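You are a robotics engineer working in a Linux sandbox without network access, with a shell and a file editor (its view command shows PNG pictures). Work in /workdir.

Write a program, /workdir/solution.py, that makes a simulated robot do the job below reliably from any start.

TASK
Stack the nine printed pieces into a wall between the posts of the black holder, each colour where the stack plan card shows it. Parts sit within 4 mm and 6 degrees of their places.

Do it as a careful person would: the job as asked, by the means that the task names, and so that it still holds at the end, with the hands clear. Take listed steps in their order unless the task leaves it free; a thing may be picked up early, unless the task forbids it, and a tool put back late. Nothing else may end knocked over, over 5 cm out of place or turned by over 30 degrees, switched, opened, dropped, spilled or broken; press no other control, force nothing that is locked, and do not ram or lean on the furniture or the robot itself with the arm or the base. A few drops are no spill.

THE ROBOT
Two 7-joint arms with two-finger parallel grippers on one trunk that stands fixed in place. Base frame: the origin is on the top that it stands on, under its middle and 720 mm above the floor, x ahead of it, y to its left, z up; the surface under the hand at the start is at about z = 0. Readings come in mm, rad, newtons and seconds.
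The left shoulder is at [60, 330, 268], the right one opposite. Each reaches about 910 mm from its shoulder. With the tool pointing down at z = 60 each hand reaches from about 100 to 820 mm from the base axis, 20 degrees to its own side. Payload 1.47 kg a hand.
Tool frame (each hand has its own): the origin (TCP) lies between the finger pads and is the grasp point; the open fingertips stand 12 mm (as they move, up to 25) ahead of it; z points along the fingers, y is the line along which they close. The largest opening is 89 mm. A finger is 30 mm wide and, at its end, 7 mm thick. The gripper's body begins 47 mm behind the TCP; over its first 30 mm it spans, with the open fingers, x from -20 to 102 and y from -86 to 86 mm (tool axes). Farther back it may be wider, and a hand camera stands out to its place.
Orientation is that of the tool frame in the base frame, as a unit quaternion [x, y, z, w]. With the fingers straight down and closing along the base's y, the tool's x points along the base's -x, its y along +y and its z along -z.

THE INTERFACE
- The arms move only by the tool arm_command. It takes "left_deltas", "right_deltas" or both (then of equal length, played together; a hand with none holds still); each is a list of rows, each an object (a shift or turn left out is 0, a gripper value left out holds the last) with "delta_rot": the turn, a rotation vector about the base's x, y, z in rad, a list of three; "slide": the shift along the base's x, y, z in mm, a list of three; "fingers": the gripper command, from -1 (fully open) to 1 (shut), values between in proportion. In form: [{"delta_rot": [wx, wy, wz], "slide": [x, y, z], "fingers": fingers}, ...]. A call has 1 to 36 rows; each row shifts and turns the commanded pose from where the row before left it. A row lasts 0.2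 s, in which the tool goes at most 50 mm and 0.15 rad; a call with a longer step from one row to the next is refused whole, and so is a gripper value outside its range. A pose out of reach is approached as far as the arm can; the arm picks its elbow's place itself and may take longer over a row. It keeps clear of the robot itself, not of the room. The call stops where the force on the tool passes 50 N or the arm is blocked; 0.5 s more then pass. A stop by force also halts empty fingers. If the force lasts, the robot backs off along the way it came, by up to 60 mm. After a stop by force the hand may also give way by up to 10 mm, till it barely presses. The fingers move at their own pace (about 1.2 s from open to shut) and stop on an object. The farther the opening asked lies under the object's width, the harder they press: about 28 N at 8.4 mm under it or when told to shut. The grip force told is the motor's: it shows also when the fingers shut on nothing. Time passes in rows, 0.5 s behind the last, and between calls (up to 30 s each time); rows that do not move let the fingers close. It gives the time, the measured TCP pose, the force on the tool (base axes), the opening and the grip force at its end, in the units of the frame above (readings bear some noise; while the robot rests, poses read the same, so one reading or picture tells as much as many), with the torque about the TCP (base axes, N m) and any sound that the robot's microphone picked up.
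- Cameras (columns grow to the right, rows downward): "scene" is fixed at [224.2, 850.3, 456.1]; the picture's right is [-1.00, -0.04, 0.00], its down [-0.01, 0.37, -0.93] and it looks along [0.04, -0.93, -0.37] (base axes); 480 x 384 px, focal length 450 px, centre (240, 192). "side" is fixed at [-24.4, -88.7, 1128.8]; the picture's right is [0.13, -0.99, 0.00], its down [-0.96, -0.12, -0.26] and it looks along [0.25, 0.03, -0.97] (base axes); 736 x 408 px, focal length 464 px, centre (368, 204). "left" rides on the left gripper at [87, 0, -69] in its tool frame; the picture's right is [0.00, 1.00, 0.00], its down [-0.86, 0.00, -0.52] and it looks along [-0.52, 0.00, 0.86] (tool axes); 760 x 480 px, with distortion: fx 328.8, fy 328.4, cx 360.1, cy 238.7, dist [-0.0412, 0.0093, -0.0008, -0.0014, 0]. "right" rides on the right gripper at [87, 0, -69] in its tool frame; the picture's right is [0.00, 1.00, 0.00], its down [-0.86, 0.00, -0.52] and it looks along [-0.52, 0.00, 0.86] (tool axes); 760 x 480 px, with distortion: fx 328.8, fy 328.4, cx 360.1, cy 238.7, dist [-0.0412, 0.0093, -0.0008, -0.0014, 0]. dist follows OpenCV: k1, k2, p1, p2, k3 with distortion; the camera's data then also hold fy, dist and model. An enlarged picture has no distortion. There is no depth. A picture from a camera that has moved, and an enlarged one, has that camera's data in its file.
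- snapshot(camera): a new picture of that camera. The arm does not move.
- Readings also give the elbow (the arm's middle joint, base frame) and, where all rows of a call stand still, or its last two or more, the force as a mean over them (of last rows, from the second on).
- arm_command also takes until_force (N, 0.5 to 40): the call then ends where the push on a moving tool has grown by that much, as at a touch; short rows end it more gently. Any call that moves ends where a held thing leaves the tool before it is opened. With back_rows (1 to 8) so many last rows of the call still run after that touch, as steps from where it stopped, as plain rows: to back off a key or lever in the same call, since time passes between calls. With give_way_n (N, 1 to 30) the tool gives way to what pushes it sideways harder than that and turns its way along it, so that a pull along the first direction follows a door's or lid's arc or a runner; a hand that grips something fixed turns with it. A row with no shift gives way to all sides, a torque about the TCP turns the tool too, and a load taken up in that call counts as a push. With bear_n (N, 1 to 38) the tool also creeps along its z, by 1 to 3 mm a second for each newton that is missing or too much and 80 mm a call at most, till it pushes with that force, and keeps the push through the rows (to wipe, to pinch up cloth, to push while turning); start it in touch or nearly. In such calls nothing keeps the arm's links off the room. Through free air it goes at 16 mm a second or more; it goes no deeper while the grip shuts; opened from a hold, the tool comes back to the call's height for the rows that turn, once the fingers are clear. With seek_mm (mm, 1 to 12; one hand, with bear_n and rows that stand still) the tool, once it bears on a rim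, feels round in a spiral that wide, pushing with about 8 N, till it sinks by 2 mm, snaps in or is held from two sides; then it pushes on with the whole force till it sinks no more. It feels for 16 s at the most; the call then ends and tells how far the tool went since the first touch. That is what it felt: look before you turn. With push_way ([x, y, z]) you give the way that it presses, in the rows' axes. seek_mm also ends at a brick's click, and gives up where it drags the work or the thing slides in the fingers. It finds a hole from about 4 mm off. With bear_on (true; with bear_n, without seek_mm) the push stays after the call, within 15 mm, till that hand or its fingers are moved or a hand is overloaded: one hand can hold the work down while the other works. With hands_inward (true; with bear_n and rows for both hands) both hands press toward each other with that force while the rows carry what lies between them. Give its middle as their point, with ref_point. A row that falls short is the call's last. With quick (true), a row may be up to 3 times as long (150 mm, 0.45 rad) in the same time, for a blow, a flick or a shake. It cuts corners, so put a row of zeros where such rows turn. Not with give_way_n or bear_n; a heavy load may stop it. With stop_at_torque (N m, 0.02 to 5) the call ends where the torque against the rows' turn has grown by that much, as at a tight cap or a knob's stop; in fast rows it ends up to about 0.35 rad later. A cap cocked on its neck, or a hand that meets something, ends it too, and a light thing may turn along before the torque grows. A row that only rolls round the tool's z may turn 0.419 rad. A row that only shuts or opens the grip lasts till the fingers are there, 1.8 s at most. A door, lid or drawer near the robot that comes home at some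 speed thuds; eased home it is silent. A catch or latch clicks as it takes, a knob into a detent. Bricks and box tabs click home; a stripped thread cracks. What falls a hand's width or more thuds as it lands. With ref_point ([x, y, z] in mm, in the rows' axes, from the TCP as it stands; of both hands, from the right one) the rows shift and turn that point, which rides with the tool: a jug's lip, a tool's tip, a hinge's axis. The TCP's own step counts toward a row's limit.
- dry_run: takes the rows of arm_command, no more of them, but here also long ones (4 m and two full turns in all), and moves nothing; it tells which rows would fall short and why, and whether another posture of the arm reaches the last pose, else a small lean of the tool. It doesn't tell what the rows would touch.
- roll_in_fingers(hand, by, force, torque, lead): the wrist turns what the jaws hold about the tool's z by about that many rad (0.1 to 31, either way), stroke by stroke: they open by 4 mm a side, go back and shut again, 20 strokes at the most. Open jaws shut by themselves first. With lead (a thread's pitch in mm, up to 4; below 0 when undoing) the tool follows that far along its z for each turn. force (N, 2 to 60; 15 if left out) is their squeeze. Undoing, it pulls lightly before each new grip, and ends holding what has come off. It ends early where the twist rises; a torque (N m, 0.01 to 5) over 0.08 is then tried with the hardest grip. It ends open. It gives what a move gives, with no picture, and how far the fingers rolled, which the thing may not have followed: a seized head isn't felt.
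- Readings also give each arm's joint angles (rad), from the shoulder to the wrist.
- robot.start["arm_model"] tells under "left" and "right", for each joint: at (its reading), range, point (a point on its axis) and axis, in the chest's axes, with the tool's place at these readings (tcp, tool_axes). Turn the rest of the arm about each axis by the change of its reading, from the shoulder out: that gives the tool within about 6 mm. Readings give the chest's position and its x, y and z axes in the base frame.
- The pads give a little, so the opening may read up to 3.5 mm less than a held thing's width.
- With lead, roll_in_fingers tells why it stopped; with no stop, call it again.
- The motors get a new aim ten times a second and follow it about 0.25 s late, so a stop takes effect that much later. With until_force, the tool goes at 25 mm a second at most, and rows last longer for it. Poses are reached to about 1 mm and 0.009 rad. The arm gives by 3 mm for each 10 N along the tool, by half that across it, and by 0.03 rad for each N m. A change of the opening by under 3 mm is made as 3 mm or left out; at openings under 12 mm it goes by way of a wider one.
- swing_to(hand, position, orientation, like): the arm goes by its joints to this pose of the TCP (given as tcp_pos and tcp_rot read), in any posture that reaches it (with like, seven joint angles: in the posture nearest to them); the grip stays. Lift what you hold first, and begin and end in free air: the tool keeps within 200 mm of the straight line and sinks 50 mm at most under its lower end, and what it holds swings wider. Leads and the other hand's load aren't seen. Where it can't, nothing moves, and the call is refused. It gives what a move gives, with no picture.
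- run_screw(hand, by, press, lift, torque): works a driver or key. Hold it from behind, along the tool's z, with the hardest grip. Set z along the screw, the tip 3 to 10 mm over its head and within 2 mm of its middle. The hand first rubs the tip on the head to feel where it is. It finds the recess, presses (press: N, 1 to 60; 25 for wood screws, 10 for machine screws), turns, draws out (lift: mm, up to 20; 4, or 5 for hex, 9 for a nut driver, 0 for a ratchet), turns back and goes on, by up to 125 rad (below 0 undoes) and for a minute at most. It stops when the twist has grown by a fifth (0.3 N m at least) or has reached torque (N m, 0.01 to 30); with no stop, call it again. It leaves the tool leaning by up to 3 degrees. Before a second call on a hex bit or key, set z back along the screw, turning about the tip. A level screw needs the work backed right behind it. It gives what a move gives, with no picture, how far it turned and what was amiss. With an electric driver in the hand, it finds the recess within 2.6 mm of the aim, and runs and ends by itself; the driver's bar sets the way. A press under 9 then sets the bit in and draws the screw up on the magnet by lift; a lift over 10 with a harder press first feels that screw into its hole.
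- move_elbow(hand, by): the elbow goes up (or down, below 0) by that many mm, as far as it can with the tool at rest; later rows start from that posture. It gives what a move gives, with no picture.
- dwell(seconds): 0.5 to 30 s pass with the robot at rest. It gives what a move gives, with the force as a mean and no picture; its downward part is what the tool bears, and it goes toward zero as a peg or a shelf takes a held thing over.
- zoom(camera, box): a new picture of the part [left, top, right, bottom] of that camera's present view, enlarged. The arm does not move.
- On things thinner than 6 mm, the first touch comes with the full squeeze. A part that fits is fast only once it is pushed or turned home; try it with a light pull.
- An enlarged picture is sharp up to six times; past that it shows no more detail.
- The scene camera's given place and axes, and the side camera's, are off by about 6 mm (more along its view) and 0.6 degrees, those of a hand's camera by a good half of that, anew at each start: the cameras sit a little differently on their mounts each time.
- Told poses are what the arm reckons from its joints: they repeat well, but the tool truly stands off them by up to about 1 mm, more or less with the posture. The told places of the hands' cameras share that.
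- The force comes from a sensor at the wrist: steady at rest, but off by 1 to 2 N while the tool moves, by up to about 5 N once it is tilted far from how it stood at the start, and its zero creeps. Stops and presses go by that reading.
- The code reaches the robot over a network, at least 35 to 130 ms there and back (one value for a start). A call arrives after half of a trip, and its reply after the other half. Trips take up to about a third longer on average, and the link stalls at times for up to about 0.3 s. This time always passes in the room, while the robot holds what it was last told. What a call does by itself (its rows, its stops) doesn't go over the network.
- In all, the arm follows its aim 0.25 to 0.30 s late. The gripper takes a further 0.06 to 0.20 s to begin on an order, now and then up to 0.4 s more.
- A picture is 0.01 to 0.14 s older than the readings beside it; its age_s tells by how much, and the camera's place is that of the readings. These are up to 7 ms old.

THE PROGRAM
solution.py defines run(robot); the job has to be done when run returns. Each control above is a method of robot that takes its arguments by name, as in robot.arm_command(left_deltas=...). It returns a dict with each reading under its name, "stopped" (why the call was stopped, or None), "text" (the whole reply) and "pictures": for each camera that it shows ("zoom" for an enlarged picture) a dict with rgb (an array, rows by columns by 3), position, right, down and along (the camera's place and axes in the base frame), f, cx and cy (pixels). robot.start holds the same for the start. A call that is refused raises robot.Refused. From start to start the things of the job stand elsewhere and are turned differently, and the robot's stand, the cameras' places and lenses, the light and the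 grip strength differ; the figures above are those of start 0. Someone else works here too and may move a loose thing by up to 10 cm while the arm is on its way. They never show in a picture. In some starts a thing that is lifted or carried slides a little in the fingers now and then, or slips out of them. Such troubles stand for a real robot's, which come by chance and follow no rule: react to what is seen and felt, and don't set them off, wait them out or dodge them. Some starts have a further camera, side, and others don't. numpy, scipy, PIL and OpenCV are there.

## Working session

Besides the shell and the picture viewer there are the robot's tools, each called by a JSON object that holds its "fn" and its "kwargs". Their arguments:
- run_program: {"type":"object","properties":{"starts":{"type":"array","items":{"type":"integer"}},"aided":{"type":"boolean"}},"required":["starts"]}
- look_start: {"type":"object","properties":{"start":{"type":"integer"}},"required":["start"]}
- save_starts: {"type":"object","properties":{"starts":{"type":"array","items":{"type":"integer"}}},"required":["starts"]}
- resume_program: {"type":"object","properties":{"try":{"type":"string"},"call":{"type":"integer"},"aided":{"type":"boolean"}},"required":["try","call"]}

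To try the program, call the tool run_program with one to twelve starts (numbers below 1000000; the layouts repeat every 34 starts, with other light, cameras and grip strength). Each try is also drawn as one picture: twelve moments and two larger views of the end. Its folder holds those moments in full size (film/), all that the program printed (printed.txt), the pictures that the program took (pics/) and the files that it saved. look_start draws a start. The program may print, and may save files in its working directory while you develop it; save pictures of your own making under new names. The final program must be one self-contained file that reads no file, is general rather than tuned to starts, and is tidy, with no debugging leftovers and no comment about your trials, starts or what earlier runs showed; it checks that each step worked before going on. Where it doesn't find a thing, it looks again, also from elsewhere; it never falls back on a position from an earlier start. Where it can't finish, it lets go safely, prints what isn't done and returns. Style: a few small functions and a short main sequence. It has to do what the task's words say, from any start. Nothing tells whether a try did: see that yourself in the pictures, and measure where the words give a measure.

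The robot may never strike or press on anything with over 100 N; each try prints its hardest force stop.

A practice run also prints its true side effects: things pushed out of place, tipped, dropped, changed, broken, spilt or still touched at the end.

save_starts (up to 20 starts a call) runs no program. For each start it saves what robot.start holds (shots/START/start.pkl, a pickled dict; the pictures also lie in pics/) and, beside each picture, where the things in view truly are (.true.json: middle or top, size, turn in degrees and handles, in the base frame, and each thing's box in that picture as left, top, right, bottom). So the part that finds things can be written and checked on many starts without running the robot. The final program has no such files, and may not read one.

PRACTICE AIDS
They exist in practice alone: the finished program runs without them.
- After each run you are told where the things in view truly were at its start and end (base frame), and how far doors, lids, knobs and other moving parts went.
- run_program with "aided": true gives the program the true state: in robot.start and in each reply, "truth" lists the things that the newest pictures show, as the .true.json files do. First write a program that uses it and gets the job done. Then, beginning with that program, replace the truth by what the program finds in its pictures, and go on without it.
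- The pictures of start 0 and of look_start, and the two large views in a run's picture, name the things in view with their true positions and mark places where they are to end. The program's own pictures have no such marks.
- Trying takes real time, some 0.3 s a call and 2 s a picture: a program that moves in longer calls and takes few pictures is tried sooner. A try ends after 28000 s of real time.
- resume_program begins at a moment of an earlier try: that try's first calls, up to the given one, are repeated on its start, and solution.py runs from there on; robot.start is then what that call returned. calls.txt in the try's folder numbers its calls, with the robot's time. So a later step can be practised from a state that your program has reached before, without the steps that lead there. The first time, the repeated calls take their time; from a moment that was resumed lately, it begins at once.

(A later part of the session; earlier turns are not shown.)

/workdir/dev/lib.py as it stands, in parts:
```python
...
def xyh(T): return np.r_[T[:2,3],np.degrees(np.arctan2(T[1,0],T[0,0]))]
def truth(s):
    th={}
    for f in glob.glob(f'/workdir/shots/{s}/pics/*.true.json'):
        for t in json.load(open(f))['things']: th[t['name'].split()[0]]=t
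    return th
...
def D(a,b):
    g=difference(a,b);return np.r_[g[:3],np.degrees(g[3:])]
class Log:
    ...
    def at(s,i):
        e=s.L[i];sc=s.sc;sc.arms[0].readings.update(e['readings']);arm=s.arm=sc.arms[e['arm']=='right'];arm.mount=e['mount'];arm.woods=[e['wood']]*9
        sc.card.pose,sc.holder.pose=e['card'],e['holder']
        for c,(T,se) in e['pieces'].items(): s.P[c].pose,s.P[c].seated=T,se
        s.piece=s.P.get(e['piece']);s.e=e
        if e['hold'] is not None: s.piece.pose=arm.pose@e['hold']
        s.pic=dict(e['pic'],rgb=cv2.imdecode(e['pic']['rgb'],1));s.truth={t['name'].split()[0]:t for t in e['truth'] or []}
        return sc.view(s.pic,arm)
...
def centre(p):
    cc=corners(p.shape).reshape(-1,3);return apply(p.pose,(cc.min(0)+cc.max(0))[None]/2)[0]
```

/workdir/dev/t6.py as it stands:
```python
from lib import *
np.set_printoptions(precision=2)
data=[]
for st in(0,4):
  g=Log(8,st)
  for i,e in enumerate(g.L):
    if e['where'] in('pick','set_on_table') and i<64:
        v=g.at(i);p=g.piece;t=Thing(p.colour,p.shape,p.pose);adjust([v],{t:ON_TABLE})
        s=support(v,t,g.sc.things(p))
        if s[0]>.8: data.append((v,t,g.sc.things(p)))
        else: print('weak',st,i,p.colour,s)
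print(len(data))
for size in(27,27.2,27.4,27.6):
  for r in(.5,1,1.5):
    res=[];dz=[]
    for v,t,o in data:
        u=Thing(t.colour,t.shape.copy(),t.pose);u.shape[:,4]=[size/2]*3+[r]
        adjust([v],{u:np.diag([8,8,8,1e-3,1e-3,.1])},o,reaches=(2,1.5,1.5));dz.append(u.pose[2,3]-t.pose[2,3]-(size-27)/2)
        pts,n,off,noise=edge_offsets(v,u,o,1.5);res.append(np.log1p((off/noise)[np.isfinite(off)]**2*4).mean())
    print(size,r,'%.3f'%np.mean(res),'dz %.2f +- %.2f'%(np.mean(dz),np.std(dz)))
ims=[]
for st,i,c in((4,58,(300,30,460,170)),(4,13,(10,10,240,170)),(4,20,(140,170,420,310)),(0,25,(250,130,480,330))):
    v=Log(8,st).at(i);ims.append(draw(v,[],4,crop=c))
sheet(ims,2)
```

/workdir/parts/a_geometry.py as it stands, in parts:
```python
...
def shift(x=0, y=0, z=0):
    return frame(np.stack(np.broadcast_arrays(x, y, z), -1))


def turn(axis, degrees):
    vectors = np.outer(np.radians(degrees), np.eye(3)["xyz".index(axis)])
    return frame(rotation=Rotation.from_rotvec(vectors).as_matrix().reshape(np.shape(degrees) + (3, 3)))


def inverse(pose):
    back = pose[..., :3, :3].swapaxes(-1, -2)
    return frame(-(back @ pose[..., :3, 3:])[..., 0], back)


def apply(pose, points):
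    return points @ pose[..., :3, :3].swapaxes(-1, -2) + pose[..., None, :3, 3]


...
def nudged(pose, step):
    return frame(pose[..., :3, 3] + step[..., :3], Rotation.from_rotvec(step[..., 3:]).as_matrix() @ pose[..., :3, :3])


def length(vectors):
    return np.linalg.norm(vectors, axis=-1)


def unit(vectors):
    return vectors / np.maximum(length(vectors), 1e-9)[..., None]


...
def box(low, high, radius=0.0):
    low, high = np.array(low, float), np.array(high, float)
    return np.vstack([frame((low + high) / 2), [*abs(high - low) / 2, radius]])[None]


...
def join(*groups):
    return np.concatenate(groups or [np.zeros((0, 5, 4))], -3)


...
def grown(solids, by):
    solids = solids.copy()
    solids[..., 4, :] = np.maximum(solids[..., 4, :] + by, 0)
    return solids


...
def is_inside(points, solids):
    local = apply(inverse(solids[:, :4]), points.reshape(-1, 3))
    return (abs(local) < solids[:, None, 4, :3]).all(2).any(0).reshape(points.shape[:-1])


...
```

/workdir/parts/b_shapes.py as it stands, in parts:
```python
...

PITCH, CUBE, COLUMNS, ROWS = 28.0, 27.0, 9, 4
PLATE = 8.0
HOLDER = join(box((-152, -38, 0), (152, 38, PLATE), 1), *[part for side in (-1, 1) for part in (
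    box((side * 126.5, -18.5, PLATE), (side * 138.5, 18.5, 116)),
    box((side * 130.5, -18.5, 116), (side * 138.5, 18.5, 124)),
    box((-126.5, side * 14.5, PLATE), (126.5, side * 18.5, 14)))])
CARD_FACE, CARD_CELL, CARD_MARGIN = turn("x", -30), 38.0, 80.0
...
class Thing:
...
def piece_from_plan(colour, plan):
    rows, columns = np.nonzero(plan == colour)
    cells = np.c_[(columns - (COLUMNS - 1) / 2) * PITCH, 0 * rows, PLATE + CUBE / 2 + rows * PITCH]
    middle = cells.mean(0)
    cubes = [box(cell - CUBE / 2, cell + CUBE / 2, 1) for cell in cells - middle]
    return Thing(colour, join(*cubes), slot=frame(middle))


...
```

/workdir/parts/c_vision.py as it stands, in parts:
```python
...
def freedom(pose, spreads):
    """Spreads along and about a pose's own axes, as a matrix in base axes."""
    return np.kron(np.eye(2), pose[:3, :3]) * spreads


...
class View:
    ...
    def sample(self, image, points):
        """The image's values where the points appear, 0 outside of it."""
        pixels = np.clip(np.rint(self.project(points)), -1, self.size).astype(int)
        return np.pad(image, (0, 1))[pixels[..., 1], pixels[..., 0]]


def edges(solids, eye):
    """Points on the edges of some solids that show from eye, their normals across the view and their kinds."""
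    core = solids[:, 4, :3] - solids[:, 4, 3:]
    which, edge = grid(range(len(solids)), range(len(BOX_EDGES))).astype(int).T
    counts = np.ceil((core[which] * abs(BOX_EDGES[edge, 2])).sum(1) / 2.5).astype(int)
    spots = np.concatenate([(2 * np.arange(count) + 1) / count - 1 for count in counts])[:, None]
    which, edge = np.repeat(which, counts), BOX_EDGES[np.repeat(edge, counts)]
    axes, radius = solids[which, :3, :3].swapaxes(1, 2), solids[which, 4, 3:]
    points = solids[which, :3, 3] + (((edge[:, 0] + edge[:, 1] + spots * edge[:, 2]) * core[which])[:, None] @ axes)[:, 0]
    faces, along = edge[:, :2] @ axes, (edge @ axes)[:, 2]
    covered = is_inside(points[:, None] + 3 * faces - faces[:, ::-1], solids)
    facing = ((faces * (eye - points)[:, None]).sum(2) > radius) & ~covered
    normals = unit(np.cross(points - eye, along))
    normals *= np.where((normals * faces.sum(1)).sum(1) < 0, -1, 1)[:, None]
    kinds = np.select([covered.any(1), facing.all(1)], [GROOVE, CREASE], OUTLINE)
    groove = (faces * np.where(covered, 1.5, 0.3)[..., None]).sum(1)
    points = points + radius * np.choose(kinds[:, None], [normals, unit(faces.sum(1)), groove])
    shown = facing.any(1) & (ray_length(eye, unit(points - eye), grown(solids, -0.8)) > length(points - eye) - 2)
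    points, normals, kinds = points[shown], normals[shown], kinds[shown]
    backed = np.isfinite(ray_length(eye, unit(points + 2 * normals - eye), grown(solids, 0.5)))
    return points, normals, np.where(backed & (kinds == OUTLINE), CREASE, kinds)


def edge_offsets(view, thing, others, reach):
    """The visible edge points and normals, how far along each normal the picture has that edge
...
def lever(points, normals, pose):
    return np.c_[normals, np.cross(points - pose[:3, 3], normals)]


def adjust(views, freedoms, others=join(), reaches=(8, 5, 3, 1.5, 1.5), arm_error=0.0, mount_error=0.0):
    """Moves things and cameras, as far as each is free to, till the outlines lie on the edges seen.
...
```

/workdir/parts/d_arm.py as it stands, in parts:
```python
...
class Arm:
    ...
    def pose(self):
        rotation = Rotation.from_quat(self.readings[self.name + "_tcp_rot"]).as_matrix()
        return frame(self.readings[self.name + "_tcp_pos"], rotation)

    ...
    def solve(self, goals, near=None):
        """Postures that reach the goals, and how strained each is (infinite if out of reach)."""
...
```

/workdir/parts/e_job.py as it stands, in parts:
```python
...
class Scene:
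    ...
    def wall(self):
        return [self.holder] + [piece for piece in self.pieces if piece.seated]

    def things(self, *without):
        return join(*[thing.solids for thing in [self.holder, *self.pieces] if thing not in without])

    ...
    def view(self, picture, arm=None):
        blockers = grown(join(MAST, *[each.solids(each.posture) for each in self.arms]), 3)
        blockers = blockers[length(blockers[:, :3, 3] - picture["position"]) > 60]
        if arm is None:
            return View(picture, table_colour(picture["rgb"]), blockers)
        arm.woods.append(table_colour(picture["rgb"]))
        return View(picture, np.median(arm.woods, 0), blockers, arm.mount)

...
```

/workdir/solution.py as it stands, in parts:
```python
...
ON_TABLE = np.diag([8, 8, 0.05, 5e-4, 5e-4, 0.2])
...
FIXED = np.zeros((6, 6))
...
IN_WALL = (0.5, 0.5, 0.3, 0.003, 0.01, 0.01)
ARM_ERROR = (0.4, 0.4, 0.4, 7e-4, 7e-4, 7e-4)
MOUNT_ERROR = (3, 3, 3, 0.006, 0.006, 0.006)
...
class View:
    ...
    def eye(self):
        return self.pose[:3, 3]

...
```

View /workdir/dev/m.png

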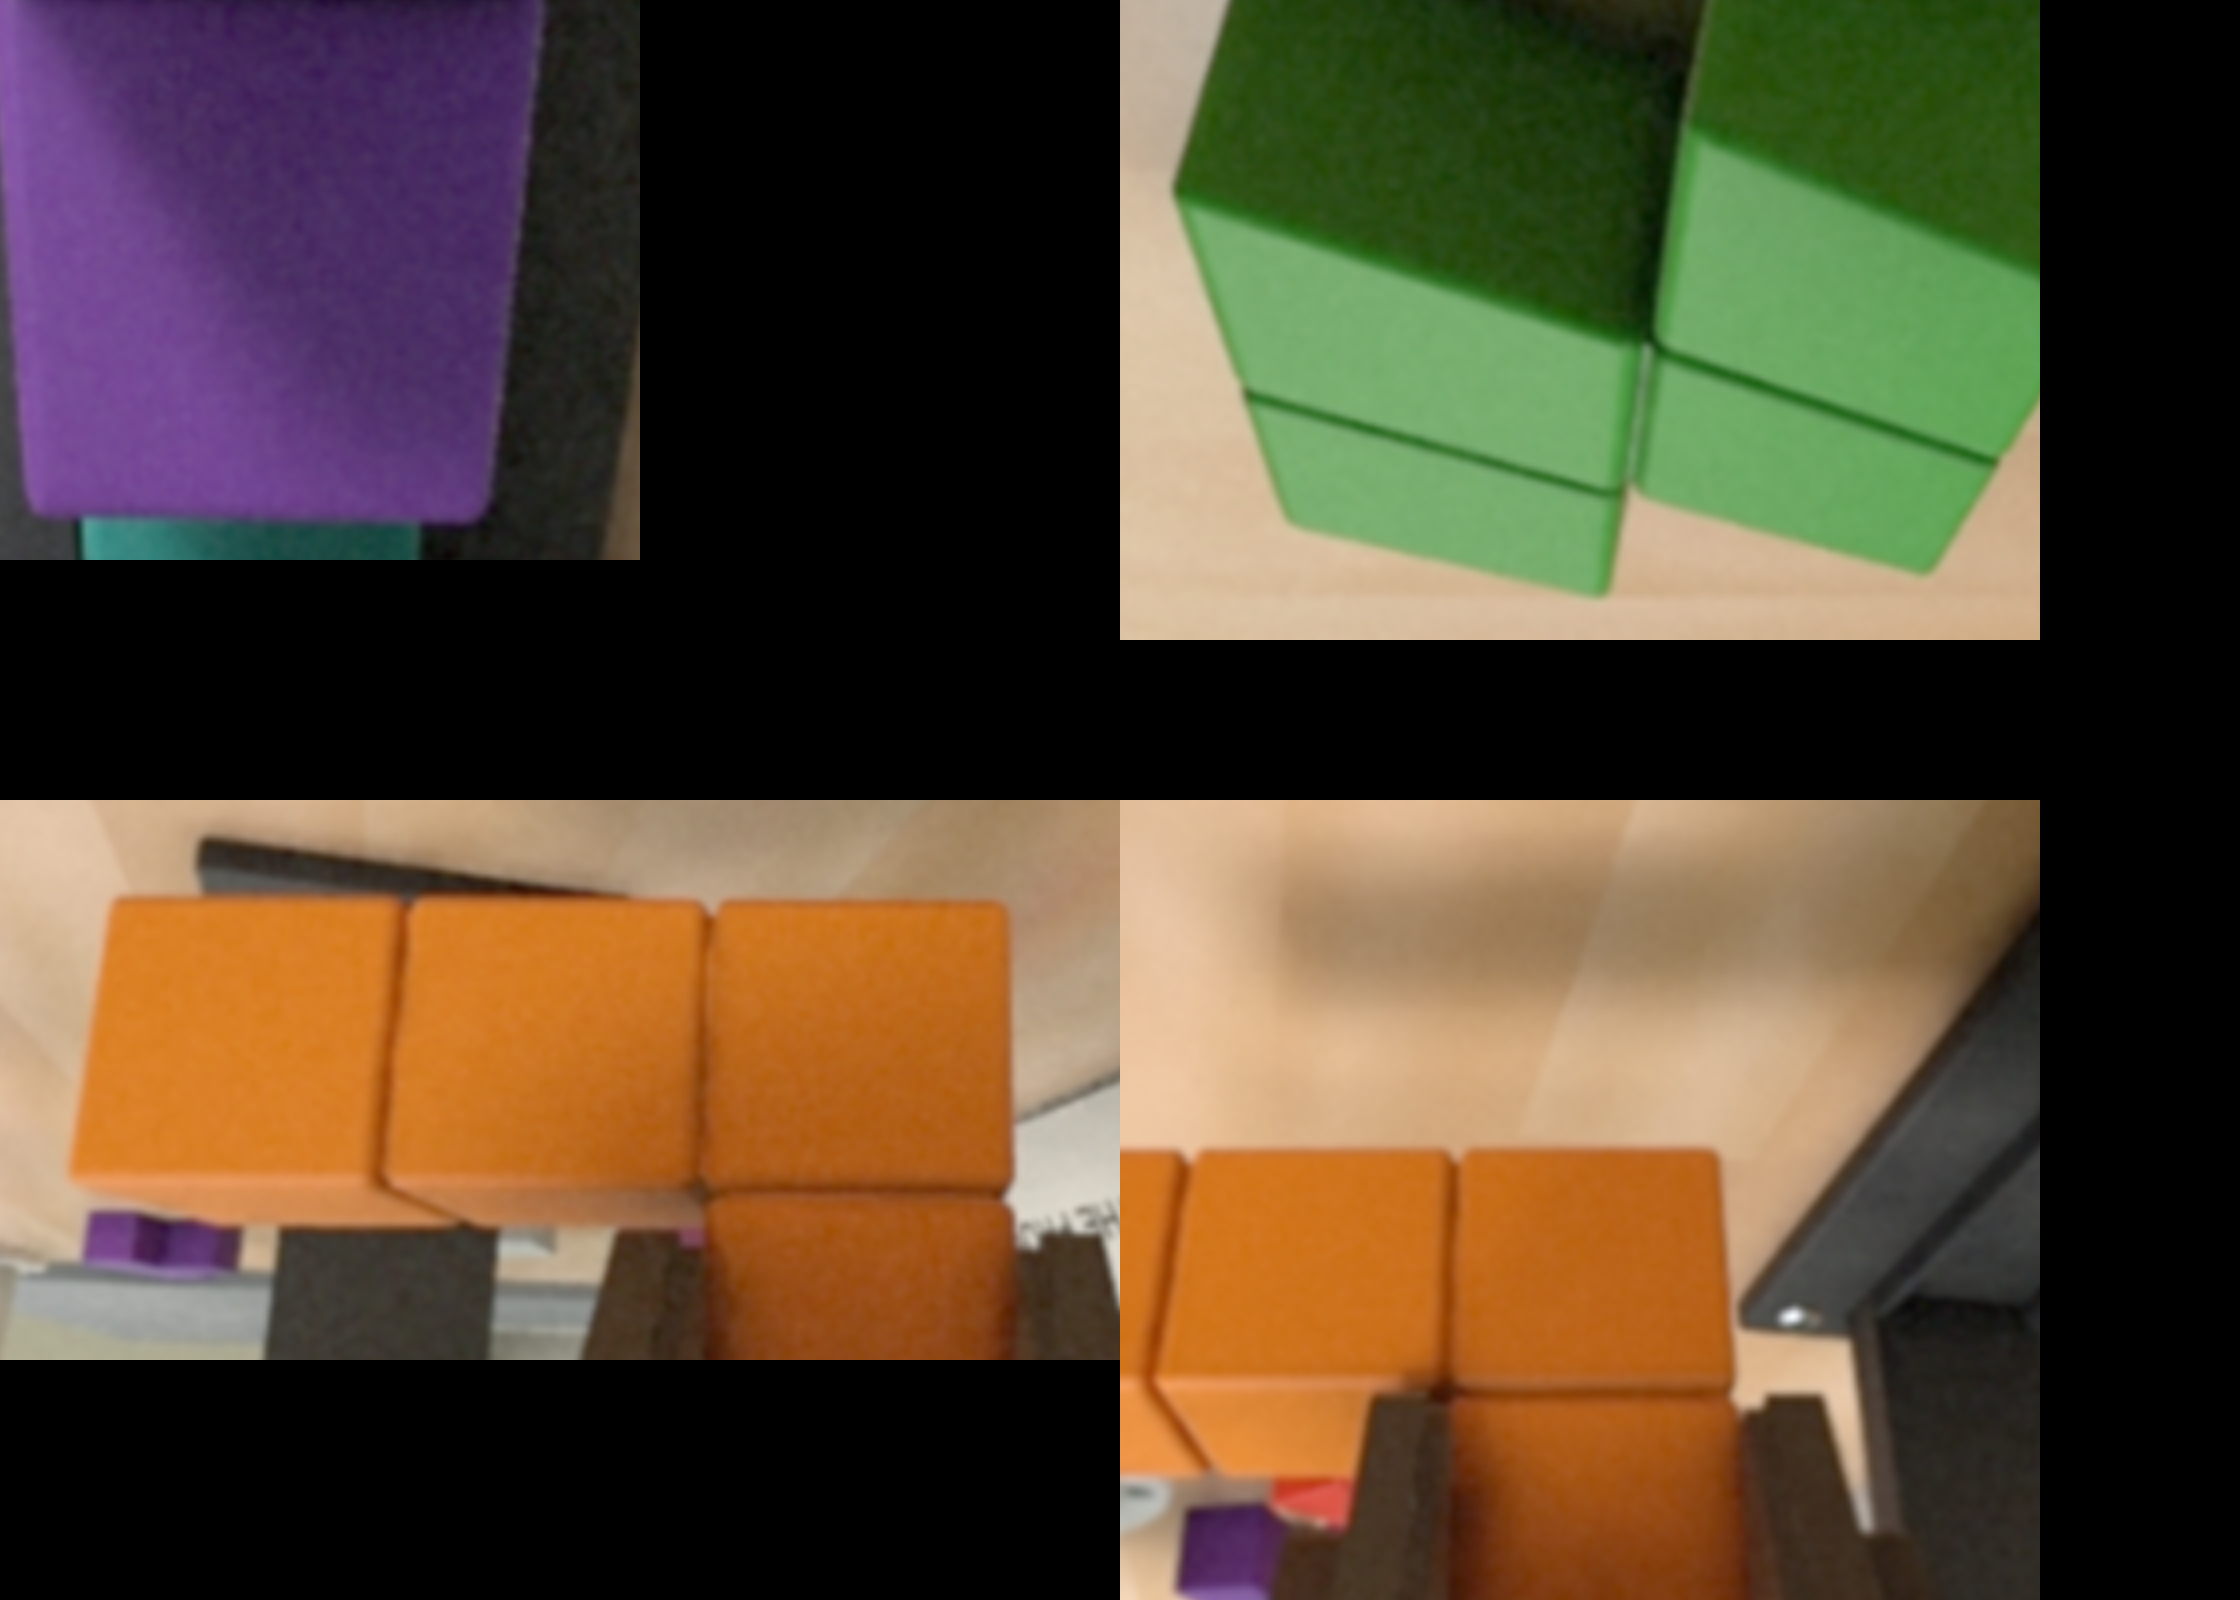

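```bash
cd /workdir; python - <<'E'
p='parts/c_vision.py';s=open(p).read()
s=s.replace('''    points = points + radius * np.choose(kinds[:, None], [normals, unit(faces.sum(1)), groove])''','''    outmost = faces[np.arange(len(faces)), (faces * normals[:, None]).sum(2).argmax(1)]
    points = points + radius * np.choose(kinds[:, None], [outmost, faces.mean(1), groove])''')
s=s.replace("np.where(covered, 1.5, 0.3)","np.where(covered, 1.35, 0.1)")
open(p,'w').write(s)
p='dev/t6.py';s=open(p).read()
s=s[:s.index('ims=[]')].replace("(27,27.2,27.4,27.6)","(27,27.2,27.4)").replace("(.5,1,1.5)","(.6,.8,1,1.2,1.5)")
s+='''
R=[]
for v,t,o in data:
    u=Thing(t.colour,t.shape.copy(),t.pose);u.shape[:,4]=[13.6]*3+[1.]
    adjust([v],{u:np.diag([8,8,8,1e-3,1e-3,.1])},o,reaches=(2,1.5,1.5))
    pts,n,off,noise=edge_offsets(v,u,o,1.5);P,N,K=edges(u.solids,v.eye);k=K[length(pts[:,None]-P).argmin(1)]
    px=(pts-v.eye)@v.pose[:3,2]/328;L=length(v.rgb)
    R.append(np.c_[k,off/px,np.log((v.sample(L,pts-3*px[:,None]*n)+5)/(v.sample(L,pts+3*px[:,None]*n)+5)),px])
R=np.vstack(R);R=R[abs(R[:,1])<2]
for k in range(3):
    r=R[R[:,0]==k];print(k,len(r),'mean %.2f sd %.2f px'%(r[:,1].mean(),r[:,1].std()),[(round(np.median(r[m,1]),2).item(),m.sum().item()) for a,b in((-9,-1),(-1,-.5),(-.5,-.2),(-.2,.2),(.2,.6),(.6,9)) if (m:=(r[:,2]>a)&(r[:,2]<b)).any()])
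'''
open(p,'w').write(s)
E
python dev/t6.py
```

```text
weak 4 35 purple (np.float64(0.5725190839694656), 131)
weak 4 47 red (np.float64(0.0), 120)
35
27 0.6 0.588 dz 0.19 +- 0.40
27 0.8 0.581 dz 0.39 +- 0.50
27 1 0.573 dz 0.59 +- 0.62
27 1.2 0.569 dz 0.77 +- 0.73
27 1.5 0.614 dz 1.06 +- 0.89
27.2 0.6 0.590 dz -0.35 +- 0.48
27.2 0.8 0.582 dz -0.16 +- 0.53
27.2 1 0.572 dz 0.02 +- 0.62
27.2 1.2 0.576 dz 0.21 +- 0.71
27.2 1.5 0.628 dz 0.47 +- 0.86
27.4 0.6 0.632 dz -0.87 +- 0.62
27.4 0.8 0.625 dz -0.69 +- 0.62
27.4 1 0.619 dz -0.52 +- 0.66
27.4 1.2 0.620 dz -0.34 +- 0.73
27.4 1.5 0.677 dz -0.10 +- 0.85
0 2356 mean -0.05 sd 0.41 px [(-0.13, 306), (-0.09, 507), (-0.01, 556), (-0.03, 615), (-0.04, 190), (-0.14, 182)]
1 393 mean 0.25 sd 0.84 px [(0.43, 5), (0.41, 37), (-0.45, 76), (0.28, 89), (0.56, 113), (0.08, 73)]
2 1204 mean 0.10 sd 0.65 px [(-1.18, 7), (-1.44, 10), (-0.48, 45), (0.14, 1079), (0.66, 60), (0.67, 3)]
```

```bash
cd /workdir; sed -i 's/28.0, 27.0, 9, 4/28.0, 27.2, 9, 4/; s/cell + CUBE \/ 2, 1)/cell + CUBE \/ 2, 1.1)/' parts/b_shapes.py; cat > dev/t7.py <<'E'
from lib import *
np.set_printoptions(precision=2)
PAR=[('plate x',0,152,0),('plate y',1,38,0),('plate z',2,8,0),('foot z',2,0,0),('post in',0,126.5,1),('post out',0,138.5,1),('post y',1,18.5,1),('top',2,124,1),('top in',0,130.5,1)]
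for run,st in [a.split(':') for a in sys.argv[1:]]:
  g=Log(run,st);V=[]
  for i,e in enumerate(g.L):
    if 'survey' in e['where'] or 'wall' in e['where']:
        v=g.at(i);V.append((v,e['arm']=='right',g.sc.things(g.sc.holder),e['mount'],'survey' in e['where']))
        if 'survey' in e['where']: last=i
  g.at(last+1);H=g.sc.holder;things=[H]+g.sc.pieces
  M=[[e['mount'] for e in g.L if e['arm']==n][-1] for n in('left','right')]
  raw=[v.told@inverse(m) for v,a,o,m,s in V];T0=[t.pose for t in things]
  nv=len(V);x=np.zeros(6*(nv+12)+len(PAR));AE=np.array(ARM_ERROR);ME=np.array(MOUNT_ERROR)
  for reach in(5,3,2,1.5,1.5,1.5):
    X=x[:-len(PAR)].reshape(-1,6);A=np.eye(len(x));b=-x.copy()
    for k,t in enumerate(things): t.pose=nudged(T0[k],ON_TABLE@X[nv+2+k])
    for j,(v,a,o,m,s) in enumerate(V):
        v.pose=raw[j]@M[a]@nudged(np.eye(4),X[nv+a]*ME)@nudged(np.eye(4),X[j]*AE)
        for k,t in enumerate(things if s else things[:1]):
            f=edge_offsets(v,t,join(*[u.solids for u in things if u is not t]) if s else o,reach);p,n,off,no=(q[np.isfinite(f[2])] for q in f)
            J=np.zeros((len(p),nv+12,6));J[:,j]=-lever(p,n,v.pose)@freedom(v.pose,AE);J[:,nv+a]=-lever(p,n,v.pose)@freedom(v.pose,ME);J[:,nv+2+k]=lever(p,n,t.pose)@ON_TABLE
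            pl=apply(inverse(H.pose),p);nl=n@H.pose[:3,:3]
            K=np.array([(k==0)*(abs(abs(pl[:,ax])-val)<1.1)*((pl[:,2]>8.5)==up)*nl[:,ax]*(np.sign(pl[:,ax]) if ax<2 else 1) for _,ax,val,up in PAR]).T
            off=off-K@x[-len(PAR):];J=np.c_[J.reshape(len(p),(nv+12)*6),K];w=1/no**2/(1+(off/np.maximum(no,.5*reach-.5))**2)**2
            A+=J.T*w@J;b+=J.T*w@off
    x+=np.linalg.solve(A,b)
  sd=np.sqrt(np.diag(np.linalg.inv(A)))
  print(st,nv,'; '.join('%s %.2f(%.2f)'%(n,val+d,s) for (n,_,val,_),d,s in zip(PAR,x[-len(PAR):],sd[-len(PAR):])))
  print(' holder',xyh(H.pose),'mount changes',X[nv]*ME*[1,1,1,57,57,57],X[nv+1]*ME*[1,1,1,57,57,57],'view sd',X[:nv].std(0)*AE*[1,1,1,1e3,1e3,1e3])
E
python dev/t7.py 8:0 8:4
```

```text
0 18 plate x 152.21(0.16); plate y 37.89(0.05); plate z 6.46(0.29); foot z 0.33(0.69); post in 126.23(0.18); post out 138.05(0.18); post y 18.33(0.04); top 123.32(0.32); top in 129.72(0.26)
 holder [281.78 -50.15 -89.94] mount changes [-0.59 -0.44  1.53 -0.04  0.05  0.31] [ 0.36  0.44  1.88  0.04 -0.04 -0.05] view sd [0.25 0.23 0.16 0.17 0.51 0.23]
4 31 plate x 152.35(0.11); plate y 37.88(0.04); plate z 6.94(0.19); foot z 0.51(0.28); post in 126.40(0.13); post out 138.51(0.11); post y 18.45(0.03); top 123.30(0.17); top in 129.95(0.19)
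 holder [331.7  299.18 -90.03] mount changes [ 0.09  0.08  0.78 -0.02 -0.03 -0.28] [-0.12 -0.01  2.13 -0.08 -0.07 -0.29] view sd [0.29 0.39 0.15 0.62 0.43 0.24]
```

```bash
cd /workdir; python - <<'E'
p='parts/b_shapes.py';s=open(p).read()
s=s.replace("box((-152, -38, 0), (152, 38, PLATE), 1)","box((-152.3, -38, 0), (152.3, 38, PLATE), 2)")
s=s.replace("box((side * 126.5, -18.5, PLATE), (side * 138.5, 18.5, 116))","box((side * 126.4, -18.4, PLATE), (side * 138.4, 18.4, 116))")
s=s.replace("box((side * 130.5, -18.5, 116), (side * 138.5, 18.5, 124))","box((side * 130, -18.4, 116), (side * 138.4, 18.4, 123.4))")
s=s.replace("box((-126.5, side * 14.5, PLATE), (126.5, side * 18.5, 14))","box((-126.4, side * 14.4, PLATE), (126.4, side * 18.4, 14))")
open(p,'w').write(s)
E
cat > dev/t4.py <<'E'
from lib import *
np.set_printoptions(precision=1,sign=' ',floatmode='fixed')
_eo=edge_offsets;SKIP=0
def edge_offsets(view,thing,others,reach):
    p,n,o,z=_eo(view,thing,others,reach)
    return p,n,o,z+SKIP*is_inside(p+4*n,grown(view.blockers,1)) if len(p) else z
import lib;lib.edge_offsets=edge_offsets
for st in(0,4):
  g=Log(8,st);Hh={0:(281.78,-50.15,-89.94),4:(331.7,299.18,-90.03)}[st]
  MC={0:[[-0.59,-0.44,1.53,-0.04,0.05,0.31],[0.36,0.44,1.88,0.04,-0.04,-0.05]],4:[[0.09,0.08,0.78,-0.02,-0.03,-0.28],[-0.12,-0.01,2.13,-0.08,-0.07,-0.29]]}[st]
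  for i,e in enumerate(g.L):
    if 'wall/check_hold' not in e['where']: continue
    e['holder']=shift(*Hh[:2])@turn('z',Hh[2]);e['mount']=e['mount']@nudged(np.eye(4),np.array(MC[e['arm']=='right'])/[1,1,1,57,57,57]);out=[]
    for SKIP,pitch in((0,.08),(.7,.08),(.7,.005)):
        v=g.at(i);sc=g.sc;p=g.piece;arm=g.arm
        fr={t:FIXED if t is sc.holder else freedom(t.pose,np.array(IN_WALL)*3) for t in sc.wall()}
        fr[p]=freedom(arm.pose,(4,1.5,4,.006,pitch,.006))
        adjust([v],fr,arm_error=np.array(ARM_ERROR),reaches=(5,3,2,1.5,1.5))
        h=inverse(arm.pose)@v.told@inverse(v.pose)@p.pose
        out+=[np.r_[centre(p)-g.truth[p.colour]['centre'],D(e['hold'],h)[4]]]
    print(st,i,p.colour[:3],arm.name[0],*out)
E
python dev/t4.py
```

```text
0 17 tea l [-0.7 -1.2 -0.2  0.2] [-0.7 -1.3 -0.1  0.2] [-0.7 -1.3 -0.1  0.1]
0 18 tea l [-0.1 -1.3  0.5  0.2] [-0.1 -1.3  0.6  0.2] [-0.1 -1.3  0.5  0.1]
0 19 tea l [ 0.0 -1.2  0.4  0.3] [ 0.0 -1.2  0.5  0.3] [ 0.0 -1.2  0.4  0.2]
0 28 ora r [ 0.1 -0.8 -0.1 -0.3] [ 0.0 -0.8 -0.1 -0.4] [ 0.0 -0.9 -0.3 -0.1]
0 29 ora r [-0.0 -0.2  0.2  0.1] [-0.1 -0.2  0.3 -0.0] [-0.0 -0.2  0.2  0.0]
0 30 ora r [-0.7 -0.1 -0.5  0.9] [-0.7  0.1 -0.5  1.0] [-0.7 -0.2 -0.1  0.1]
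0 36 pin r [ 0.6  1.8 -1.2 -1.6] [ 0.6  1.5  0.1 -1.5] [ 0.6  1.1 -0.6 -0.1]
0 37 pin r [-0.3  2.2 -1.5 -1.4] [-0.3  1.9  0.9 -2.0] [-0.3  1.7 -1.1 -0.2]
0 38 pin r [-0.2 -0.6 -1.0  3.1] [-0.2 -0.6 -0.9  3.0] [-0.2  0.5 -0.2  0.0]
4 15 tea l [-0.5 -0.3 -0.6 -1.3] [-0.5 -0.4 -0.1 -1.9] [-0.6 -0.3 -1.1 -0.1]
4 16 tea l [-0.5 -0.2 -0.8 -0.2] [-0.6 -0.5  0.6 -1.8] [-0.6 -0.4  0.2 -0.1]
4 17 tea l [-0.1 -0.6 -0.8 -0.8] [-0.1 -0.7 -0.4 -1.4] [-0.2 -0.5 -1.1 -0.1]
4 23 ora l [-0.5 -0.8 -0.4  0.0] [-0.5 -0.8 -0.3  0.0] [-0.5 -0.8 -0.3  0.0]
4 24 ora l [-0.1 -1.5  0.3 -0.2] [-0.1 -1.5  0.3 -0.1] [-0.1 -1.5  0.3 -0.1]
4 25 ora l [-0.4 -1.5  0.2 -0.1] [-0.4 -1.4  0.2 -0.0] [-0.4 -1.4  0.2 -0.0]
4 31 pin l [-0.2 -1.2 -0.9 -0.6] [-0.2 -0.8 -0.4 -1.4] [-0.2 -1.3 -0.8 -0.1]
4 32 pin l [-1.1 -1.2 -3.1  0.8] [-1.0  0.0 -0.6 -1.2] [-1.0 -0.4 -1.0  0.1]
4 33 pin l [-0.4 -1.7 -2.6  3.2] [-0.4 -0.6 -1.7 -0.2] [-0.3 -0.6 -1.7 -0.0]
4 42 pur l [-0.8 -1.2 -0.1  1.8] [-0.8 -1.3 -0.1  2.0] [-0.8 -1.3  0.4  0.1]
4 43 pur l [-0.8 -1.5  0.4  1.6] [-0.9 -1.5  0.3  1.9] [-0.9 -1.6  0.8  0.1]
4 44 pur l [-0.6 -1.2 -0.3  2.0] [-0.7 -1.3 -0.2  2.1] [-0.7 -1.4  0.3  0.0]
4 56 red l [-0.1 -2.0 -0.5  1.0] [-0.1 -1.9 -0.4  0.6] [-0.1 -1.7 -0.1  0.1]
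4 57 red l [-0.2 -0.7 -0.6 -0.9] [-0.3 -0.6 -0.4 -1.1] [-0.2 -0.9 -1.0 -0.1]
4 58 red l [-0.2 -1.2 -0.0 -1.1] [-0.3 -1.0  0.4 -1.4] [-0.3 -1.5 -0.4 -0.1]
```

```bash
cd /workdir; cat > dev/t3.py <<'E'
from lib import *
L=pickle.load(open('dev/layouts.pkl','rb'))
for s in range(54):
    if s%34 not in L or L[s%34][1] is None: continue
    d=pickle.load(open(f'shots/{s}/start.pkl','rb'));Hi=inverse(L[s%34][1])
    print(s,*['%s%s f%d %s'%(c[1],apply(Hi,np.array(p['position'])[None])[0].round(-1).astype(int),p['f'],p['rgb'].shape[1]) for c,p in sorted(d['pictures'].items()) if c[0]=='s'],end=' | ' if s%2==0 else '\n')
E
python dev/t3.py
```

```text
0 c[-910  -20  460] f450 480 i[  20 -310 1130] f464 736 | 1 c[-890  120  520] f454 480 i[ 560 -730 1230] f560 736
2 c[-1240   210   480] f527 480 i[ -80 -380 1100] f540 736 | 3 c[-880 -370  560] f471 480 i[ -20 -250 1130] f560 736
4 c[-970 -230  360] f419 480 i[   0  -20 1210] f477 736 | 5 c[ 890 -290  350] f453 480 i[-150 -340 1100] f560 736
6 c[-960  150  400] f484 480 i[-1140  -730   620] f560 736 | 7 c[ 880 -530  420] f440 480 i[ -10   10 1150] f520 736
8 c[-1170  -630   470] f527 480 i[ 120 -270 1140] f422 736 | 9 c[-880 -330  510] f451 480 i[ 310  -30 1110] f410 736
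10 c[-940 -140  360] f376 480 i[  70 -290 1170] f472 736 | 12 c[ 930 -150  470] f466 480 i[ -50 -490 1100] f560 736 | 13 c[-1230  -460   490] f527 480 i[-120   70 1140] f560 736
15 c[-1250   150   700] f527 480 i[-150 -440 1150] f560 736
16 c[ 910 -120  590] f427 480 i[-140 -270 1150] f503 736 | 17 c[-850   90  460] f449 480 i[-120 -270 1110] f560 736
18 c[-890 -310  380] f477 480 i[ -50 -290 1130] f560 736 | 19 c[860 210 410] f430 480 i[-100 -370 1090] f515 736
20 c[-920 -300  500] f473 480 i[-360 -290 1080] f432 736 | 21 c[-900  -10  420] f427 480 i[ -60 -370 1100] f560 736
22 c[ 870 -240  380] f446 480 i[-350 -300 1130] f560 736 | 23 c[-910 -960  430] f527 480 i[ 330 -280 1090] f399 736
24 c[1310  -10  610] f527 480 i[-290 -380 1150] f496 736 | 25 c[810 300 470] f415 480 i[ 730 -290  770] f538 736
26 c[-870 -260  580] f512 480 i[   0 -340 1140] f501 736 | 27 c[-1210  -390   540] f527 480 i[ -70 -380 1120] f560 736
28 c[850 -10 590] f428 480 i[  60 -380 1130] f461 736 | 29 c[-640 -790  510] f421 480 i[ 120 -200 1120] f448 736
31 c[-1520  -460   850] f527 480 i[-100 -210 1140] f391 736
32 c[-1230   120   560] f527 480 i[-160 -420 1090] f560 736 | 33 c[1150  200  680] f527 480 i[-280 -340 1090] f480 736
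34 c[-850  150  580] f412 480 i[-550 -500  870] f560 736 | 35 c[890 180 480] f426 480 i[-130 -400 1090] f392 736
36 c[-880 -180  570] f527 480 i[-100 -380 1100] f560 736 | 37 c[-920 -290  500] f455 480 i[-100 -170 1140] f382 736
38 c[-930 -280  500] f442 480 i[ 320    0 1150] f478 736 | 39 c[ 870 -310  430] f491 480 i[-150 -350 1090] f560 736
40 c[880 140 460] f456 480 i[-320 -320 1110] f533 736 | 41 c[ 750 -720  430] f424 480 i[ 290 -280 1120] f437 736
42 c[910  40 410] f435 480 i[-250 -320 1110] f388 736 | 43 c[-810 -520  510] f485 480 i[-230  -20 1140] f489 736
44 c[-920 -290  390] f392 480 i[-160 -260 1160] f385 736 | 46 c[-940 -220  400] f461 480 i[-400 -510 1000] f560 736 | 47 c[-1260  -390   450] f527 480 i[ -20 -260 1140] f560 736
49 c[990 -60 400] f470 480 i[2050 -860  770] f560 736
50 c[-1180   240   590] f527 480 i[-290 -260 1120] f466 736 | 51 c[1140  290  700] f527 480 i[ 170 -420 1080] f403 736
52 c[-1190  -480   490] f527 480 i[ 290   70 1100] f446 736 | 53 c[900  60 400] f453 480 i[-220 -350 1070] f459 736
```

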